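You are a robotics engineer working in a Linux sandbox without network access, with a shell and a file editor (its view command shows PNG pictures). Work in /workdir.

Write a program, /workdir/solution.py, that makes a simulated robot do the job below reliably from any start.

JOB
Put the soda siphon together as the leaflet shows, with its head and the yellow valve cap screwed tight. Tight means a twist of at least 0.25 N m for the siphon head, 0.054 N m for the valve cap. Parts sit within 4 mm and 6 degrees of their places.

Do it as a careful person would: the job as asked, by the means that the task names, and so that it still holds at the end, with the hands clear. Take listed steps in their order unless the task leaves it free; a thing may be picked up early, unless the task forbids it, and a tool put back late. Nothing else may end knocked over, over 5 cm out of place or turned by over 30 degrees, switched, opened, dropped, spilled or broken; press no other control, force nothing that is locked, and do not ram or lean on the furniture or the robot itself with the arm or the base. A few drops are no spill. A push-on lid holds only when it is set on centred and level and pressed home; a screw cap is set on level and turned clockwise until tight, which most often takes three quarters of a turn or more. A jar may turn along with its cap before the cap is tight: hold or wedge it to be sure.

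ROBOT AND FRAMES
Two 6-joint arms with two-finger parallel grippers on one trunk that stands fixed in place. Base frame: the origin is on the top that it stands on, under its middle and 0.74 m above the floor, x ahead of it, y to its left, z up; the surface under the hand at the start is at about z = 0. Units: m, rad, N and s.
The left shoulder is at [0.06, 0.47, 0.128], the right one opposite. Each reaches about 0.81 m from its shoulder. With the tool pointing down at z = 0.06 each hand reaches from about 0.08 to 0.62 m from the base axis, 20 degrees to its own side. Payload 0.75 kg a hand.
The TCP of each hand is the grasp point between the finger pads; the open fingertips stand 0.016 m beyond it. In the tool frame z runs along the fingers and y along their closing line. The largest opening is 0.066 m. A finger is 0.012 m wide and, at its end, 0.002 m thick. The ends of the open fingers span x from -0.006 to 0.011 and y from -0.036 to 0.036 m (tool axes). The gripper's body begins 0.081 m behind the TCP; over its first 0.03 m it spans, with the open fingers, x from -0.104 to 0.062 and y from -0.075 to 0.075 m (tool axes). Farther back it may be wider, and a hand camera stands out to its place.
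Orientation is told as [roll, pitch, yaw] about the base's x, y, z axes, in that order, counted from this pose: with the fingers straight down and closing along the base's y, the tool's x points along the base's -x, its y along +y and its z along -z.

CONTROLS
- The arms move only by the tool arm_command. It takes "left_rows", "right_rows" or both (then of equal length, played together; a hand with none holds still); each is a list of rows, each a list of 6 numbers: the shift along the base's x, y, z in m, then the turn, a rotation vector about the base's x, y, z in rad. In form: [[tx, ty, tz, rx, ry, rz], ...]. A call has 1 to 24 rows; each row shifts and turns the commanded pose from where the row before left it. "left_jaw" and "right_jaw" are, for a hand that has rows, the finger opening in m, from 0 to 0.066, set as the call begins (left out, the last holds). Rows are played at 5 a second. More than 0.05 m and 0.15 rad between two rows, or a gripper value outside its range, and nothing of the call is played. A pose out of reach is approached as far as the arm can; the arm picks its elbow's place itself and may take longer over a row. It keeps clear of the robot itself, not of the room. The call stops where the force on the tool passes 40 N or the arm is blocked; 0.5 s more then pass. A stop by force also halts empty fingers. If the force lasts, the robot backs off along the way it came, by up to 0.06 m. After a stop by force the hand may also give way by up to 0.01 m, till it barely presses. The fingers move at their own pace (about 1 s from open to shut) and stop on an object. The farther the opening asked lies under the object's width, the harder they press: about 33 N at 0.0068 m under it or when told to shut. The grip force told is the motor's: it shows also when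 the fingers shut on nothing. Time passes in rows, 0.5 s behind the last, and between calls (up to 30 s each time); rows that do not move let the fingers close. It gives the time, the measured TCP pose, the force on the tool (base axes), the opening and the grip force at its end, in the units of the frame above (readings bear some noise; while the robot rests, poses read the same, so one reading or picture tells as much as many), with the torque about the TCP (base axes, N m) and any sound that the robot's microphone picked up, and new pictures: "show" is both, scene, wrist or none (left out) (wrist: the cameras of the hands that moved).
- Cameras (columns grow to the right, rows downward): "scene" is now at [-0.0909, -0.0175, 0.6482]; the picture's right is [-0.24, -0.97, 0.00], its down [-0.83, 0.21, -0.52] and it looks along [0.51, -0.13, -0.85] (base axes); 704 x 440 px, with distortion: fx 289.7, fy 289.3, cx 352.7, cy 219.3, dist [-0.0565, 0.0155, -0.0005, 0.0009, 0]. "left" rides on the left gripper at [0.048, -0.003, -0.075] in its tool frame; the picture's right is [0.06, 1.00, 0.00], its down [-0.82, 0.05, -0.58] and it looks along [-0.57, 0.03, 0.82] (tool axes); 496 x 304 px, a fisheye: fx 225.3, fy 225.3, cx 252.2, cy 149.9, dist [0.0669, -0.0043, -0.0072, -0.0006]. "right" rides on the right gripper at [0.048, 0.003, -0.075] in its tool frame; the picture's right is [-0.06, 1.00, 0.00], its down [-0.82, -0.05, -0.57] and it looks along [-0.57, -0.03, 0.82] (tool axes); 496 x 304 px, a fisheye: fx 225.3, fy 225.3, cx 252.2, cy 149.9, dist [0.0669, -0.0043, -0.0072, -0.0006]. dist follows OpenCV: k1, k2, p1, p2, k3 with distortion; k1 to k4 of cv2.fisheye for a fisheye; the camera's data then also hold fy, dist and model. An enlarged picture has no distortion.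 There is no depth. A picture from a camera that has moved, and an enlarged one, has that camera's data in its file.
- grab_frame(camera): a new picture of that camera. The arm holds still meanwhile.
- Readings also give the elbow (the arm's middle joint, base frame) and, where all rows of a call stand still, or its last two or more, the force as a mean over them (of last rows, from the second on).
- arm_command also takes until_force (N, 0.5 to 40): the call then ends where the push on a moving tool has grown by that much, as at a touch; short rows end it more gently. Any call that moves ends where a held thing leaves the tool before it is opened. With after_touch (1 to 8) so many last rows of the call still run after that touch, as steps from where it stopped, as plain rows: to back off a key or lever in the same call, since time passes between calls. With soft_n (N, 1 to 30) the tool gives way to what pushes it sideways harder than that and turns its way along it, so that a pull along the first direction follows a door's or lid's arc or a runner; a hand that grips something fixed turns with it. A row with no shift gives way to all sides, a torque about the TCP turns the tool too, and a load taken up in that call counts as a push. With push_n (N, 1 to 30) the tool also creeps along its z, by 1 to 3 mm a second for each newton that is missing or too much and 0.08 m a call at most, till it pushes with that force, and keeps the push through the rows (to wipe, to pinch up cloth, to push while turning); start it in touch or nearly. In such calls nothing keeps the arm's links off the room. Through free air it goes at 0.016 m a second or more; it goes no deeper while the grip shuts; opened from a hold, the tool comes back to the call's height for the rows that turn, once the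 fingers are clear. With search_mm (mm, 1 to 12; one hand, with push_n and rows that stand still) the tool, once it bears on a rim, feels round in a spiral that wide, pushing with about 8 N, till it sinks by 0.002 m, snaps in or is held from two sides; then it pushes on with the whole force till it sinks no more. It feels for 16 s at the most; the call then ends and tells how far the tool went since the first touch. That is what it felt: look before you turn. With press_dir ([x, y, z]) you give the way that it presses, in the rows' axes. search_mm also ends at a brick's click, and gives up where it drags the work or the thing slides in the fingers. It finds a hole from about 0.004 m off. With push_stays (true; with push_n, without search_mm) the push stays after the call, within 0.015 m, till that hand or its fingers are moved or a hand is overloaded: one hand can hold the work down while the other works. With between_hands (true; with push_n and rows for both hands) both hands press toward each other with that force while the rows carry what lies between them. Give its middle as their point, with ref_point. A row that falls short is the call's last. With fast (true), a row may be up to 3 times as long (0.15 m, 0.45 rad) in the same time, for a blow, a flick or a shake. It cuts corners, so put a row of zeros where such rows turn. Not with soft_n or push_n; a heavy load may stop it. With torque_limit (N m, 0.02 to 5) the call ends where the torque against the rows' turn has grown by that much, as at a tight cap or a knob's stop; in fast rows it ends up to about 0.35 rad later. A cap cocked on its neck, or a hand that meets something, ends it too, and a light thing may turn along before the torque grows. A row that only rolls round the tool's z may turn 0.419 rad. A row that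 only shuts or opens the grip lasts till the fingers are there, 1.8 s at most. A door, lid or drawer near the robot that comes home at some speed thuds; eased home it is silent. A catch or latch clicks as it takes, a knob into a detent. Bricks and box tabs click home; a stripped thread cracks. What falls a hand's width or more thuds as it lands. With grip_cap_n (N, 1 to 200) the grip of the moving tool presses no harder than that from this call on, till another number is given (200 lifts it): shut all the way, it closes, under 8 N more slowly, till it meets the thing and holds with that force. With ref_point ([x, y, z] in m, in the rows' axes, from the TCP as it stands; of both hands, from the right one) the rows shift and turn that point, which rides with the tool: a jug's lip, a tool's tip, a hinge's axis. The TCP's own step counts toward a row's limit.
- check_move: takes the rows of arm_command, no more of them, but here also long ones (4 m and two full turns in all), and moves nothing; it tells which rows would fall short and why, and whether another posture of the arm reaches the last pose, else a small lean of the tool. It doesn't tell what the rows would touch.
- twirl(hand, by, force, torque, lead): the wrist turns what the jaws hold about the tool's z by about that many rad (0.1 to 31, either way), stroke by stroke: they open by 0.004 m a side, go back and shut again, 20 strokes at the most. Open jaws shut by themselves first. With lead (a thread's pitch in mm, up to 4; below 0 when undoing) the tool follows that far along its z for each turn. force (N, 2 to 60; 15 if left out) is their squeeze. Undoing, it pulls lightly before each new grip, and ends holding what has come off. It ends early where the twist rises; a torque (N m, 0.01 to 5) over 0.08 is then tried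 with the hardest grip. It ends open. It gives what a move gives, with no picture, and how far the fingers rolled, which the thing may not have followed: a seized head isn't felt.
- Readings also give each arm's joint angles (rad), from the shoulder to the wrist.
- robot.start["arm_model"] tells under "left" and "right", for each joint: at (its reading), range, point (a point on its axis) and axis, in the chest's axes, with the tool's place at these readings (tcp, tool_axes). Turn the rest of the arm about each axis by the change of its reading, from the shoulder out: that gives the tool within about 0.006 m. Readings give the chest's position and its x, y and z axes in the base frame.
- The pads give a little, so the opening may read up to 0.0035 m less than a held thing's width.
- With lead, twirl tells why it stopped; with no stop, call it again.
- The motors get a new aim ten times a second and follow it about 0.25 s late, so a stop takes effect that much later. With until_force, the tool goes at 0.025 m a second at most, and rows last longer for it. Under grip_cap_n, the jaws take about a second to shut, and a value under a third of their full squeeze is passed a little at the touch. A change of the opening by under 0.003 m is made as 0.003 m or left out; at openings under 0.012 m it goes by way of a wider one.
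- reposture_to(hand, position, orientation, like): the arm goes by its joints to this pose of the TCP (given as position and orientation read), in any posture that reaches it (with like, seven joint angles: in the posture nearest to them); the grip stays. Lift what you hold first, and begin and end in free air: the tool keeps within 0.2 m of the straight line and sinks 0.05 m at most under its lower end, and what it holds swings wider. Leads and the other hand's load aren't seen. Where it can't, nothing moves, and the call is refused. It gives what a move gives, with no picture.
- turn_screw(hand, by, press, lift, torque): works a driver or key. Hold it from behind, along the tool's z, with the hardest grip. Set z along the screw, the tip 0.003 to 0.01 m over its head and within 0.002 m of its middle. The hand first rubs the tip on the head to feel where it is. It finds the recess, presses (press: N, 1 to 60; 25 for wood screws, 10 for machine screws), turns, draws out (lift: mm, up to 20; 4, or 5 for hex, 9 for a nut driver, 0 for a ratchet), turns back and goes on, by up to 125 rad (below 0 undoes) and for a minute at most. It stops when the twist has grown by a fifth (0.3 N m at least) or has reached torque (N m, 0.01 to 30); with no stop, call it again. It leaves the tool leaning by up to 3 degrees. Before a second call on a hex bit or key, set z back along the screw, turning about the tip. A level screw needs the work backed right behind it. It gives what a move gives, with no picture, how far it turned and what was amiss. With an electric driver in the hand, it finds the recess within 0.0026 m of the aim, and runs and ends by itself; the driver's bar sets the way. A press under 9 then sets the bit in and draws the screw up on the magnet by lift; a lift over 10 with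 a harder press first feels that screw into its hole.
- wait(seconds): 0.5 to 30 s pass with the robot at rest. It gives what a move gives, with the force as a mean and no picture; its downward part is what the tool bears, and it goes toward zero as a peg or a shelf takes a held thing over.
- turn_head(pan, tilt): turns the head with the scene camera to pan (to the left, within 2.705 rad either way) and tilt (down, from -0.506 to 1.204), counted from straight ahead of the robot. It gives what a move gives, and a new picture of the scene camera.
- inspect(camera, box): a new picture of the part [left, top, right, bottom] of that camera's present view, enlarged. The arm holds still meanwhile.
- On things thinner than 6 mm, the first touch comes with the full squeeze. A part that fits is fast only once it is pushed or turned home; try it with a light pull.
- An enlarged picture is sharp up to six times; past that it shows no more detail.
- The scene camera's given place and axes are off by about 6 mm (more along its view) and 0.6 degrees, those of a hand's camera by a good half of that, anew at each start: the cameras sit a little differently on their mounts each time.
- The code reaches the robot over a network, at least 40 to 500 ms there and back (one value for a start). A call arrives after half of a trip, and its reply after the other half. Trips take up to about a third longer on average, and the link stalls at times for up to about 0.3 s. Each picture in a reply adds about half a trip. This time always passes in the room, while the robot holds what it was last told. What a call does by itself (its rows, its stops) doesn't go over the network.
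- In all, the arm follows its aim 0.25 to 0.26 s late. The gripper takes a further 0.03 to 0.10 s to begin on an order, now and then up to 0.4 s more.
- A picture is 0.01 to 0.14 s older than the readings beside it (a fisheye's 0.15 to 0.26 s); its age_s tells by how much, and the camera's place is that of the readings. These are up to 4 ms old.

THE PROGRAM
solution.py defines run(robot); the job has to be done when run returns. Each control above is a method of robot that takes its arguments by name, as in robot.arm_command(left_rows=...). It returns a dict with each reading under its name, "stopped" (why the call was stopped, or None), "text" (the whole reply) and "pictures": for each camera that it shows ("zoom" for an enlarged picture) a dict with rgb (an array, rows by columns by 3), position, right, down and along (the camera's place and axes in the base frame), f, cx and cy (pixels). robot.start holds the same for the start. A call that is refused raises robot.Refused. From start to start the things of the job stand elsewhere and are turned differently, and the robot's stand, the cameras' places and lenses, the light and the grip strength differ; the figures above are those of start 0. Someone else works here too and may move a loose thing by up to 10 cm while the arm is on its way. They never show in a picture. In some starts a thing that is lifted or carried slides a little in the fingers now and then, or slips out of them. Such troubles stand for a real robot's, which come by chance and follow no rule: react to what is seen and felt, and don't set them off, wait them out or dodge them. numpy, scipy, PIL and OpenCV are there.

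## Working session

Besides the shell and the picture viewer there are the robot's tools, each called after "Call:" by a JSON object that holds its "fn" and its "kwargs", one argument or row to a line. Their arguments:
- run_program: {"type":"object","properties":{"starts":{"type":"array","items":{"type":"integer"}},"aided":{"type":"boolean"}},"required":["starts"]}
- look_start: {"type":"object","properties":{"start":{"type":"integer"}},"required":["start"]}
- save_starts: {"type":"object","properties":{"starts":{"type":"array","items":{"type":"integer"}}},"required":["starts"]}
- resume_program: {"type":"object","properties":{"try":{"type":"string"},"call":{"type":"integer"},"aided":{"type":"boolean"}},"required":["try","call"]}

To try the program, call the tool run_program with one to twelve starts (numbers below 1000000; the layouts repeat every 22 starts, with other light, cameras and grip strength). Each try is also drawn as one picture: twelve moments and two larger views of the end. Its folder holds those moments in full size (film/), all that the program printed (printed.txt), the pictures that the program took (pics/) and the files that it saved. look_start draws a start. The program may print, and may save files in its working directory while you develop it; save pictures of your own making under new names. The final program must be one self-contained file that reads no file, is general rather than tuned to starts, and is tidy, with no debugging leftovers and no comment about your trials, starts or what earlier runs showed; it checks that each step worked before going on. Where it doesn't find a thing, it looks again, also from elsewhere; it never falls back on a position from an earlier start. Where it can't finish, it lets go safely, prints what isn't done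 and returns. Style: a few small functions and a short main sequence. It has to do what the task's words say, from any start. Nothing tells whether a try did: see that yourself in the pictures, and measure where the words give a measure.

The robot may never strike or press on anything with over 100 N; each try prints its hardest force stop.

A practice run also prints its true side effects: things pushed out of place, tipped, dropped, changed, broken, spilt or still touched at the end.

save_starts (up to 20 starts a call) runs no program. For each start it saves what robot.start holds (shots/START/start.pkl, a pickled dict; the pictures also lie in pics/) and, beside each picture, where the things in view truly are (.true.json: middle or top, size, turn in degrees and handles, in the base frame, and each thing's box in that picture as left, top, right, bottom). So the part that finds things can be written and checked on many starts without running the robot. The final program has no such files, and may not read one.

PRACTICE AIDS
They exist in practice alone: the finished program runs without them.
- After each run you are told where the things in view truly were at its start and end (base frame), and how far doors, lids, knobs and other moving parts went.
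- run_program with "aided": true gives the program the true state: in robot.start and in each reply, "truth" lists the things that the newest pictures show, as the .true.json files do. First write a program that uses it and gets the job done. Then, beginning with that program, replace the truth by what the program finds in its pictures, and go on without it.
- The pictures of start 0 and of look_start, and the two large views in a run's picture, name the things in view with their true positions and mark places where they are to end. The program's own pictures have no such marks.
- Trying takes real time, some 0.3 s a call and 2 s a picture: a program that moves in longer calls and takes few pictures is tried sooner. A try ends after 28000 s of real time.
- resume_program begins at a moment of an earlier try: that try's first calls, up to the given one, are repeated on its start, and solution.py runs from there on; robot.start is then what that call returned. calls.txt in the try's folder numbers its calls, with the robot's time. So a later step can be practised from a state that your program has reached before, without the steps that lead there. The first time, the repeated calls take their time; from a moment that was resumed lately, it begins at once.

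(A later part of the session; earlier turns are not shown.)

View /workdir/v/a.png

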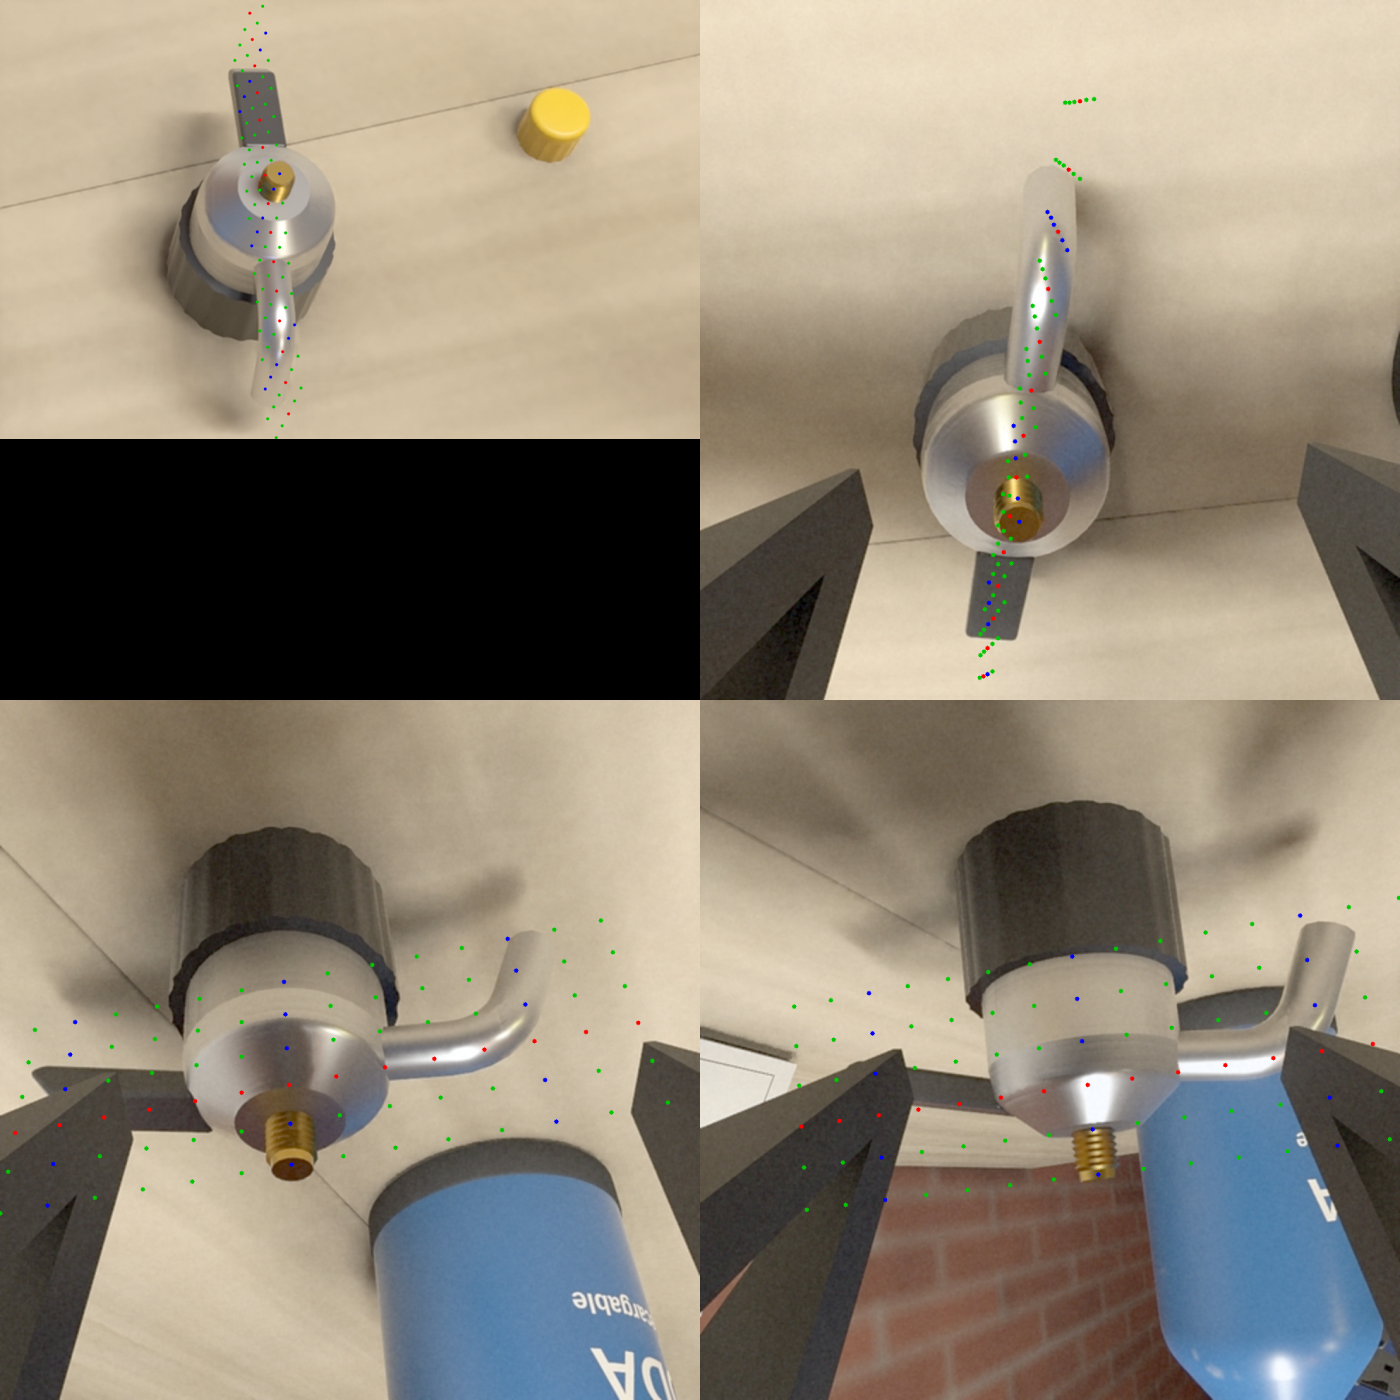

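```bash
cd /workdir && ls -la . dev runs | head -80 && cat dev/base0.py dev/kin.py
```

```text
.:
total 48
drwxr-xr-x  8 agent agent 4096 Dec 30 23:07 .
drwxr-xr-x 22 root  root  4096 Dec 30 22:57 ..
drwxr-xr-x  2 agent agent 4096 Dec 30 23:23 dev
-rw-r--r--  1 agent agent  687 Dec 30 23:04 mont.py
drwxr-xr-x  2 agent agent 4096 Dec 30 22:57 pics
drwxr-xr-x 17 agent agent 4096 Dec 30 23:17 runs
drwxr-xr-x 24 agent agent 4096 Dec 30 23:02 shots
-rw-r--r--  1 agent agent 5658 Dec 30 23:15 solution.py
drwxr-xr-x  3 agent agent 4096 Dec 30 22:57 start0
drwxr-xr-x  2 agent agent 4096 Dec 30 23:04 v

dev:
total 72
drwxr-xr-x 2 agent agent  4096 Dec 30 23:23 .
drwxr-xr-x 8 agent agent  4096 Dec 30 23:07 ..
-rw-r--r-- 1 agent agent  1071 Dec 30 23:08 an1.py
-rw-r--r-- 1 agent agent  1382 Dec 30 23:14 an2.py
-rw-r--r-- 1 agent agent   869 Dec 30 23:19 an3.py
-rw-r--r-- 1 agent agent  1241 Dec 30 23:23 an4.py
-rw-r--r-- 1 agent agent  3207 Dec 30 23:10 base0.py
-rw-r--r-- 1 agent agent  1247 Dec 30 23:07 e1.py
-rw-r--r-- 1 agent agent  1993 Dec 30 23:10 e2.py
-rw-r--r-- 1 agent agent  1402 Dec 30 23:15 e3.py
-rw-r--r-- 1 agent agent  2996 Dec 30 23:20 fingerfit.py
-rw-r--r-- 1 agent agent  1049 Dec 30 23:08 kin.py
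-rw-r--r-- 1 agent agent  3930 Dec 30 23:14 shapefit.py
-rw-r--r-- 1 agent agent   784 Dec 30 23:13 shapes0.py
-rw-r--r-- 1 agent agent  1569 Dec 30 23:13 tools.py
-rw-r--r-- 1 agent agent 10251 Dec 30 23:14 vis.py

runs:
total 68
drwxr-xr-x 17 agent agent 4096 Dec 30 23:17 .
drwxr-xr-x  8 agent agent 4096 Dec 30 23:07 ..
drwxr-xr-x  4 agent agent 4096 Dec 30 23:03 003_start3
drwxr-xr-x  4 agent agent 4096 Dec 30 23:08 004_start3
drwxr-xr-x  4 agent agent 4096 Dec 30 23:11 005_start3
drwxr-xr-x  4 agent agent 4096 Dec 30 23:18 006_start0
drwxr-xr-x  4 agent agent 4096 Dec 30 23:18 006_start1
drwxr-xr-x  4 agent agent 4096 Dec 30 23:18 006_start10
drwxr-xr-x  4 agent agent 4096 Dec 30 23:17 006_start11
drwxr-xr-x  4 agent agent 4096 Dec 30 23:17 006_start12
drwxr-xr-x  4 agent agent 4096 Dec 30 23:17 006_start2
drwxr-xr-x  4 agent agent 4096 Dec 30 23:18 006_start4
drwxr-xr-x  4 agent agent 4096 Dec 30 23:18 006_start5
drwxr-xr-x  4 agent agent 4096 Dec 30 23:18 006_start6
drwxr-xr-x  4 agent agent 4096 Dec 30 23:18 006_start7
drwxr-xr-x  4 agent agent 4096 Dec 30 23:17 006_start8
drwxr-xr-x  4 agent agent 4096 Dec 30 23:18 006_start9
import numpy as np, pickle
from scipy.spatial.transform import Rotation as Rot
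R0 = np.diag([-1., 1., -1.])
UP = np.array([0., 0., 1.])
SH = {'left': np.array([0.06, 0.47, 0.128]), 'right': np.array([0.06, -0.47, 0.128])}
def rv(v): return Rot.from_rotvec(v).as_matrix()
def logr(R): return Rot.from_matrix(R).as_rotvec()
def tool_R(az, tilt, roll=0.):
    return rv([0, 0, az]) @ rv([0, -tilt, 0]) @ R0 @ rv([0, 0, roll])
def azim(side, p): return np.arctan2(p[1]-SH[side][1], p[0]-SH[side][0])
LOG = []
class Rec:
    def __init__(s, robot): s.robot = robot; s.last = robot.start; s.start = robot.start; s.Refused = robot.Refused
    def __getattr__(s, name):
        def f(**k):
            r = getattr(s.robot, name)(**k)
            if 'left_position' in r: s.last = r
            LOG.append((name, k, {a: b for a, b in r.items() if a != 'pictures'}))
            return r
        return f
class Arm:
    def __init__(s, rob, side):
        s.rob, s.side = rob, side
        s.cp, s.cR = s.p, s.R
    @property
    def p(s): return np.array(s.rob.last[s.side+'_position'], float)
    @property
    def R(s): return Rot.from_euler('xyz', s.rob.last[s.side+'_orientation']).as_matrix() @ R0
    def go(s, p, R=None, step=0.03, hold=0, jaw=None, quiet=False, **k):
        R = s.cR if R is None else R
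        d, w = np.array(p)-s.cp, logr(R @ s.cR.T)
        n = int(max(1, np.ceil(np.linalg.norm(d)/step), np.ceil(np.linalg.norm(w)/0.12)))
        rows = [[*map(float, d/n), *map(float, w/n)]]*n + [[0.]*6]*hold
        if jaw is not None: k[s.side+'_jaw'] = jaw
        for i in range(0, len(rows), 24):
            r = s.rob.arm_command(**{s.side+'_rows': rows[i:i+24]}, **k)
        s.cp, s.cR = np.array(p, float), R
        if not quiet: s.say(r)
        return r
    def say(s, r):
        extra = [l for l in r['text'].split('\n') if not l.startswith(('left_', 'right_', 'chest', 'head pan', 'time'))]
        print(s.side, 't', r['time'], 'cmd', np.round(s.cp, 4), 'err mm', np.round((s.p-s.cp)*1e3, 1), 'deg', np.round(np.degrees(logr(s.R @ s.cR.T)), 2),
              'F', r[s.side+'_force'], 'T', r[s.side+'_wrist_torque'], 'w', r[s.side+'_grip_width'], 'q', r[s.side+'_joint angles'], r['stopped'], extra)
def truth(r): return {t['name']: t for t in r['truth']}
def dump(): pickle.dump(LOG, open('log.pkl', 'wb'))
def to_px(pic, P):
    c = (np.atleast_2d(P) - pic['position']) @ np.array([pic['right'], pic['down'], pic['along']]).T
    x = c[:, :2]/np.maximum(c[:, 2:], 1e-3); r = np.linalg.norm(x, axis=1, keepdims=True)+1e-9
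    d = pic.get('dist')
    if pic.get('model') == 'fisheye':
        t = np.arctan(r); x = x/r*t*(1+d[0]*t**2+d[1]*t**4+d[2]*t**6+d[3]*t**8)
    elif d is not None:
        x = x*(1+d[0]*r**2+d[1]*r**4)
    return x*[pic['f'], pic.get('fy', pic['f'])]+[pic['cx'], pic['cy']]
def zoom(rob, cam, c, rad):
    pic = rob.grab_frame(camera=cam)['pictures'][cam]
    u = to_px(pic, c)[0]; h = rad*pic['f']/np.linalg.norm(c-pic['position']); H, W = pic['rgb'].shape[:2]
    box = [int(max(0, u[0]-h)), int(max(0, u[1]-h)), int(min(W, u[0]+h)), int(min(H, u[1]+h))]
    try: return rob.inspect(camera=cam, box=box)
    except rob.Refused as e: print('refused', box, e)
UPPER, UPPER_SET, FORE, HAND = np.hypot(0.3, 0.06), np.arctan2(0.06, 0.3), 0.3, 0.2
SIGN = {'left': np.array([-1., 1, 1, -1, 1, -1]), 'right': np.ones(6)}
FLANGE = np.array([[0., 0, 1], [0, 1, 0], [-1, 0, 0]])
def fk(side, q, jac=False):
    Z, Y, X = np.eye(3)[[2, 1, 0]]
    p, R = SH[side].copy(), np.eye(3)
    links = [np.zeros(3), np.array([0.06, 0, 0.3]), FORE*Z, np.zeros(3), HAND*Z, np.zeros(3)]
    pts, axes = [], []
    for a, ax, ln in zip(q, (Z, Y, Y, Z, Y, Z), links):
        pts.append(p); axes.append(R @ ax)
        R = R @ rv(ax*a)
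        p = p + R @ ln
    if jac: return np.array([[*np.cross(a, p-o), *a] for a, o in zip(axes, pts)]).T
    return p, R
def ik(side, p, R, near):
    q = np.array(near, float)
    for _ in range(30):
        p1, R1 = fk(side, q)
        e = np.r_[p-p1, logr(R @ R1.T)]
        if np.abs(e).max() < 1e-7: break
        J = fk(side, q, True)
        q += np.linalg.solve(J.T @ J + 1e-8*np.eye(6), J.T @ e)
    return q
def joints(r, side): return np.delete(r[side+'_joint angles'], 2)*SIGN[side]
```

```bash
cd /workdir && cat dev/vis.py dev/tools.py dev/fingerfit.py
```

```text
import cv2
from scipy.ndimage import maximum_filter

def unit(v): return v/np.maximum(np.linalg.norm(v, axis=-1, keepdims=True), 1e-12)

class Pose:
    """A rigid placement: rotation matrix R and position p."""
    def __init__(self, R=np.eye(3), p=np.zeros(3)):
        self.R, self.p = np.array(R, float), np.array(p, float)
    def __matmul__(self, other): return Pose(self.R @ other.R, self(other.p))
    def __call__(self, points): return np.asarray(points) @ self.R.T + self.p
    def inv(self): return Pose(self.R.T, -self.p @ self.R)
    def moved(self, shift=0., turn=(0, 0, 0)): return Pose(rv(turn) @ self.R, self.p + shift)
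    def minus(self, other): return np.r_[self.p - other.p, logr(self.R @ other.R.T)]
    @property
    def z(self): return self.R[:, 2]

class Lathe:
    """A turned shape. Its outline is (radius, height, marks) in mm; mark c: an edge shows as a circle there;
    mark s: the stretch that follows shows in silhouette."""
    def __init__(self, outline):
        self.rz = np.array([o[:2] for o in outline], float)/1e3
        self.marks = [o[2] for o in outline]
        self.low = self.rz[:, 1].min()
        self.solid = np.zeros((1200, 260), np.uint8)
        cv2.fillPoly(self.solid, [np.round((self.rz - [0, self.low])*5e3*16).astype(np.int32)], 1, shift=4)
        self.solid = cv2.erode(self.solid, np.ones((3, 3), np.uint8))
        self.solid[0] = 0
    def contains(self, P):
        r = np.round(np.hypot(P[..., 0], P[..., 1])*5e3).astype(int)
        z = np.round((P[..., 2] - self.low)*5e3).astype(int)
        return self.solid[np.clip(z, 0, 1199), np.clip(r, 0, 259)] > 0
    def contour(self, eye, gap):
        P, T, I = [], [], []
        bearing, far = np.arctan2(eye[1], eye[0]), np.hypot(eye[0], eye[1])
        for i, ((r, z), mark) in enumerate(zip(self.rz, self.marks)):
            if 'c' in mark:
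                a = bearing + np.linspace(0, 2*np.pi, int(np.clip(2*np.pi*r/gap, 12, 120)), endpoint=False)
                P.append(np.c_[r*np.cos(a), r*np.sin(a), z + 0*a]); T.append(np.c_[-np.sin(a), np.cos(a), 0*a]); I.append(np.c_[i+0*a, 0*a])
            if 's' in mark:
                d = self.rz[i+1] - self.rz[i]
                cos = (r - d[0]*(z - eye[2])/d[1])/far
                if abs(cos) < 0.98:
                    n = int(np.clip(np.linalg.norm(np.cross(unit(eye), [0, d[0], d[1]]))/gap, 1, 40))
                    t = (np.arange(n) + .5)/n
                    for a in bearing + np.arccos(cos)*np.array([-1, 1]):
                        P.append(np.c_[(r + t*d[0])*np.cos(a), (r + t*d[0])*np.sin(a), z + t*d[1]])
                        T.append(np.tile([d[0]*np.cos(a), d[0]*np.sin(a), d[1]], (n, 1))); I.append(np.c_[i+0*t, t])
        self.index = np.vstack(I)
        return np.vstack(P), unit(np.vstack(T))

class Body:
    """Something whose pose is estimated, with the spread (m and rad, base axes) of what was known before."""
    def __init__(self, shape, pose, shift=0.01, turn=0.1):
        self.shape, self.pose, self.prior = shape, pose, pose
        self.spread = np.r_[np.ones(3)*shift, np.ones(3)*turn]

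class View:
    """An enlarged picture, taken by the camera `eye` (a Body)."""
    def __init__(self, pic, eye):
        self.eye, self.rgb, self.f, self.c = eye, pic['rgb'], pic['f'], np.array([pic['cx'], pic['cy']])
        img = cv2.GaussianBlur(self.rgb.astype(np.float32), (0, 0), 1.0)
        self.gx, self.gy = cv2.Sobel(img, -1, 1, 0)/8, cv2.Sobel(img, -1, 0, 1)/8
        self.noise = max(0.12, 0.8*np.median(np.linalg.norm(self.gx, axis=2)))
    def project(self, P):
        C = self.eye.pose.inv()(P)
        return C[..., :2]/np.maximum(C[..., 2:], 1e-3)*self.f + self.c
    def outline(self, body, blockers=(), margin=4, gap=5):
        """Visible contour points of a body: in its own frame, in pixels, and their normals in the picture."""
        eye = self.eye.pose.p
        P, T = body.shape.contour(body.pose.inv()(eye), gap*np.linalg.norm(body.pose.p - eye)/self.f)
        W = body.pose(P)
        px = self.project(W)
        ok = np.all((px > margin) & (px < np.array(self.rgb.shape[1::-1]) - 1 - margin), axis=1)
        steps = np.r_[0.0006:0.02:0.0007, 0.02:0.06:0.0015, 0.06:0.25:0.004]
        reach = np.linalg.norm(eye - W, axis=1, keepdims=True)
        rays = W[:, None] + unit(eye - W)[:, None]*np.minimum(steps, reach - 0.01)[..., None]
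        for b in {body, *blockers}:
            ok &= ~b.shape.contains(b.pose.inv()(rays)).any(axis=1)
        t = unit(self.project(W + 1e-5*T @ body.pose.R.T) - px)
        self.ok = ok
        return P[ok], px[ok], np.c_[t[:, 1], -t[:, 0]][ok]
    def edges(self, px, n, reach):
        """For each point, the offset along its normal to the likeliest edge, and how distinct that is (0 to 1)."""
        s = np.arange(-reach - 1, reach + 1.1, 0.5)
        t = np.c_[-n[:, 1], n[:, 0]]
        at = px[:, None, None] + s[:, None, None]*n[:, None, None] + np.arange(-3, 3.1, 1.5)[:, None]*t[:, None, None]
        at = at.astype(np.float32)
        gx, gy = (cv2.remap(g, at.reshape(len(px), -1, 2), None, cv2.INTER_LINEAR).reshape(*at.shape[:3], 3).mean(2) for g in (self.gx, self.gy))
        across = np.linalg.norm(gx*n[:, :1, None] + gy*n[:, 1:, None], axis=2)
        along = np.linalg.norm(gx*t[:, :1, None] + gy*t[:, 1:, None], axis=2)
        a, b, c = across[:, :-2], across[:, 1:-1], across[:, 2:]
        clear = np.clip(b - 2*along[:, 1:-1] - self.noise, 0, None)
        clear = clear/(clear + 3*self.noise)*((b >= a) & (b > c))
        i, k = np.arange(len(px)), np.argmax(clear*np.exp(-(s[1:-1]/reach)**2), axis=1)
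        fine = (a - c)[i, k]/np.minimum(2*(a - 2*b + c)[i, k], -1e-6)
        return s[1:-1][k] + 0.5*np.clip(fine, -1, 1), clear[i, k]

def fit(pairs, blockers=(), reaches=(8, 6, 4, 3, 2, 2)):
    """Adjusts the cameras and bodies of the (view, body) pairs till contours lie on edges; gives each pair's share of hits."""
    bodies = list(dict.fromkeys(b for v, o in pairs for b in (v.eye, o)))
    blockers = [*blockers, *(o for v, o in pairs)]
    slot = {b: slice(6*i, 6*i + 6) for i, b in enumerate(bodies)}
    for reach in reaches:
        found = []
        for view, body in pairs:
            P, px, n = view.outline(body, blockers)
            off, clear = view.edges(px, n, reach) if len(P) else (np.zeros(0), np.zeros(0))
            found.append((view, body, P, px + off[:, None]*n, n, clear))
        for _ in range(3):
            weight = np.concatenate([b.spread for b in bodies])**-2
            H, g, hits = np.diag(weight), weight*np.concatenate([b.prior.minus(b.pose) for b in bodies]), []
            for view, body, P, seen, n, clear in found:
                W = body.pose(P)
                C = view.eye.pose.inv()(W)
                r = ((seen - view.project(W))*n).sum(1)
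                a = np.c_[n, -(n*C[:, :2]).sum(1)/C[:, 2]]*view.f/C[:, 2:] @ view.eye.pose.R.T
                J = np.zeros((len(P), len(g)))
                J[:, slot[body]] = np.c_[a, np.cross(W - body.pose.p, a)]
                J[:, slot[view.eye]] = -np.c_[a, np.cross(W - view.eye.pose.p, a)]
                w = clear/(1 + (r/(0.35*reach))**2)**2/1.5**2
                H, g = H + J.T @ (J*w[:, None]), g + J.T @ (w*r)
                hits.append(np.sum((np.abs(r) < 1.2) & (clear > 0.2))/max(len(P), 20))
            step = np.linalg.solve(H, g)
            for b in bodies:
                b.pose = b.pose.moved(step[slot[b]][:3], step[slot[b]][3:])
    cov = np.linalg.inv(H)
    for b in bodies:
        b.doubt = np.sqrt(np.diag(cov)[slot[b]])
    return hits

def match_maps(view):
    """Per direction (12 of them), how much each pixel of the half-size picture looks like such an edge."""
    if not hasattr(view, 'maps'):
        gx, gy = (cv2.resize(g, None, fx=.5, fy=.5, interpolation=cv2.INTER_AREA) for g in (view.gx, view.gy))
        view.maps = []
        for a in np.arange(12)*np.pi/12:
            m = np.linalg.norm(gx*np.cos(a) + gy*np.sin(a), axis=2) - 2*np.linalg.norm(gy*np.cos(a) - gx*np.sin(a), axis=2)
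            m = np.clip(m - view.noise, 0, None)
            m = cv2.GaussianBlur(cv2.dilate(m/(m + 3*view.noise), np.ones((3, 3))), (0, 0), 1.0)
            view.maps.append(m - 0.6*cv2.blur(m, (15, 15)))
    return view.maps

def search(view, body, radius, depth, turn, blockers=(), tries=30, keep=5):
    """Finds the body near its present pose: up to radius across the view, depth along it, and turned by up to turn.
    Leaves it at the best pose and gives its share of hits."""
    home, prior, eye = body.pose, body.prior, view.eye.pose
    seen = view.outline(body, blockers)[0]
    if len(seen) < 8:
        seen = view.outline(body, blockers, margin=-1e4)[0]
    if len(seen) < 8:
        return 0.
    middle = home(seen.mean(0))
    scale = (middle - eye.p) @ eye.z/view.f
    k = int(np.clip(radius/scale/2, 1, 150)) + 1
    maps = [np.pad(m, 2*k + 1) for m in match_maps(view)]
    found = []
    for sample in (0.5 + np.outer(np.arange(tries), [0.8192, 0.6710, 0.5497])) % 1*2 - 1:
        tilt = Pose(rv(home.R @ np.r_[turn*sample[1:], 0]), middle + depth*sample[0]*unit(middle - eye.p))
        body.pose = tilt @ home.moved(-middle)
        P, px, n = view.outline(body, blockers, margin=2 - 2*k, gap=10)
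        score = np.zeros((2*k + 1, 2*k + 1), np.float32)
        bins = np.round(np.arctan2(n[:, 1], n[:, 0])*12/np.pi).astype(int) % 12
        for (u, v), d in zip(np.round((px - .5)/2).astype(int) + k + 1, bins):
            score += maps[d][v:v + 2*k + 1, u:u + 2*k + 1]
        v, u = np.unravel_index(score.argmax(), score.shape)
        shift = eye.R[:, :2] @ np.array([u - k, v - k])*2*((tilt.p - eye.p) @ eye.z)/view.f
        found.append((score[v, u]/max(len(P), 20), body.pose.moved(shift)))
    best = (0., home)
    for _, pose in sorted(found, key=lambda f: -f[0])[:keep]:
        view.eye.pose, body.pose = eye, pose
        hits = fit([(view, body)], blockers)[0]
        if hits > best[0]:
            best = (hits, body.pose, view.eye.pose)
    body.pose, view.eye.pose = best[1], best[2] if best[0] else eye
    return best[0]

def camera_pose(pic):
    return Pose(Rot.from_matrix(np.array([pic['right'], pic['down'], pic['along']]).T).as_matrix(), pic['position'])
import json, glob, os, time
from PIL import Image
np.set_printoptions(precision=4, suppress=True, linewidth=200)
def load(f):
    f = f.replace('.png', '')
    p = json.load(open(f + '.json')); p = {k: np.array(v) if isinstance(v, list) else v for k, v in p.items()}
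    p['rgb'] = np.array(Image.open(f + '.png').convert('RGB')); return p
def overlay(view, bodies, blockers=(), up=2, crop=True, gain=True):
    im = view.rgb.astype(np.float32)
    if gain: im = 255*(im/255)**0.6
    im = cv2.resize(im.astype(np.uint8), None, fx=up, fy=up, interpolation=cv2.INTER_CUBIC); allp = []
    for b in bodies:
        P, px, n = view.outline(b, [*bodies, *blockers])
        if not len(P): continue
        off, clear = view.edges(px, n, 2); allp.append(px)
        for p, o, c in zip(px, off, clear):
            cv2.circle(im, tuple(np.round(((p + .5)*up - .5)*16).astype(int)), 14, (0, 255, 0) if abs(o) < 1.2 and c > .2 else (255, 0, 255), -1, cv2.LINE_AA, 4)
    if crop and allp:
        a = np.vstack(allp)*up; lo = np.maximum(a.min(0) - 40, 0).astype(int); hi = (a.max(0) + 40).astype(int)
        im = im[lo[1]:hi[1], lo[0]:hi[0]]
    return im
def sheet(ims, out, cols=3, size=520):
    rows = (len(ims) + cols - 1)//cols; W = np.zeros((rows*size, cols*size, 3), np.uint8)
    for k, im in enumerate(ims):
        s = size/max(im.shape[:2]); im = cv2.resize(im, None, fx=s, fy=s, interpolation=cv2.INTER_AREA)[:size, :size]
        W[(k//cols)*size:(k//cols)*size + im.shape[0], (k % cols)*size:(k % cols)*size + im.shape[1]] = im
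    Image.fromarray(W).save(out)
for f in ('base0','kin','vis','tools'): exec(open(f'dev/{f}.py').read())
class Wire:
    def __init__(s,V,w): s.V,s.w=V,w
    def contains(s,P): return np.zeros(P.shape[:-1],bool)
    def contour(s,eye,gap):
        P,T,I=[],[],[]
        for sg in (1,-1):
            V=(s.V/1e3+[0,s.w/2,0])*[1,sg,1]
            for i in (0,2,3):
                n=(30,0,8,40)[i]; t=(np.arange(n)+.5)/n*.9+.05
                P.append(V[i]+t[:,None]*(V[i+1]-V[i])); T.append(np.tile(unit(V[i+1]-V[i]),(n,1))); I.append(np.c_[i+0*t,t,sg+0*t])
        s.index=np.vstack(I); return np.vstack(P),np.vstack(T)
V=np.array([[14,30,-25],[6,2,16],[6,0,16],[-6,0,16],[-16,0,-45.]])
groups=[]
for d in sorted(glob.glob('runs/006_start*')):
    log=pickle.load(open(d+'/log.pkl','rb')); fs=sorted(glob.glob(d+'/pics/*zoom.png')); j=0; last=None; G={'left':[], 'right':[]}
    for n,k,r in log:
        if 'left_position' in r: last=r
        if n=='inspect':
            side=k['camera']; pic=load(fs[j]); j+=1
            tool=Pose(Rot.from_euler('xyz',last[side+'_orientation']).as_matrix()@R0,last[side+'_position'])
            G[side].append((pic,last[side+'_grip_width'],tool.inv()@camera_pose(pic)))
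    for side in G:
        eye=Body(None,G[side][0][2],0.003,0.007); eye.side=side; eye.d=d
        groups.append((eye,[(View(p,eye),w) for p,w,_ in G[side]]))
print([w for v,w in groups[0][1]],[w for v,w in groups[5][1]])
for side in ('left','right'):
    a=np.array([np.r_[e.prior.p*1e3,logr(e.prior.R)] for e,_ in groups if e.side==side]); print(side,a.mean(0),a.std(0))
V0=V.copy(); SG=np.array([[5,5,.01],[3,1,.3],[3,.5,.3],[3,.5,.3],[5,3,.01]]).ravel()
for reach in (40,40,30,30,20,20,12,12,8,8,5,5,3,3,2,2):
    N=15+6*len(groups); H=np.zeros((N,N)); g=np.zeros(N); H[:15,:15]=np.diag(SG**-2.); g[:15]=(V0-V).ravel()/SG**2; hs=[]
    for k,(eye,vs) in enumerate(groups):
        sl=slice(15+6*k,21+6*k); H[sl,sl]+=np.diag(eye.spread**-2); g[sl]+=eye.prior.minus(eye.pose)/eye.spread**2
        for v,w in vs:
            b=Body(Wire(V,w),Pose()); P,px,n=v.outline(b); idx=b.shape.index[v.ok]; off,clear=v.edges(px,n,reach)
            C=eye.pose.inv()(P); a=np.c_[n,-(n*C[:,:2]).sum(1)/C[:,2]]*v.f/C[:,2:]@eye.pose.R.T
            J=np.zeros((len(P),N)); J[:,sl]=-np.c_[a,np.cross(P-eye.pose.p,a)]
            for m,(i,t,sg) in enumerate(idx):
                i=int(i); J[m,3*i:3*i+3]+=a[m]*[1,sg,1]*(1-t)/1e3; J[m,3*i+3:3*i+6]+=a[m]*[1,sg,1]*t/1e3
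            wt=clear/(1+(off/(0.5*reach))**2)**2; H+=J.T@(J*wt[:,None]); g+=J.T@(wt*off); hs.append(np.mean((abs(off)<1)&(clear>.2)))
    st=np.linalg.solve(H,g); V=V+st[:15].reshape(5,3)
    for k,(eye,vs) in enumerate(groups): eye.pose=eye.pose.moved(st[15+6*k:18+6*k],st[18+6*k:21+6*k])
print(V.round(2), np.round(hs,1))
for eye,vs in groups: print(eye.d[-8:],eye.side,(eye.pose.minus(eye.prior)*[1e3,1e3,1e3,57.3,57.3,57.3]).round(2))
sheet([overlay(v,[Body(Wire(V,w),Pose())],crop=False) for e,vs in groups[:1]+groups[3:4] for v,w in vs],'v/a.png',3,440)
```

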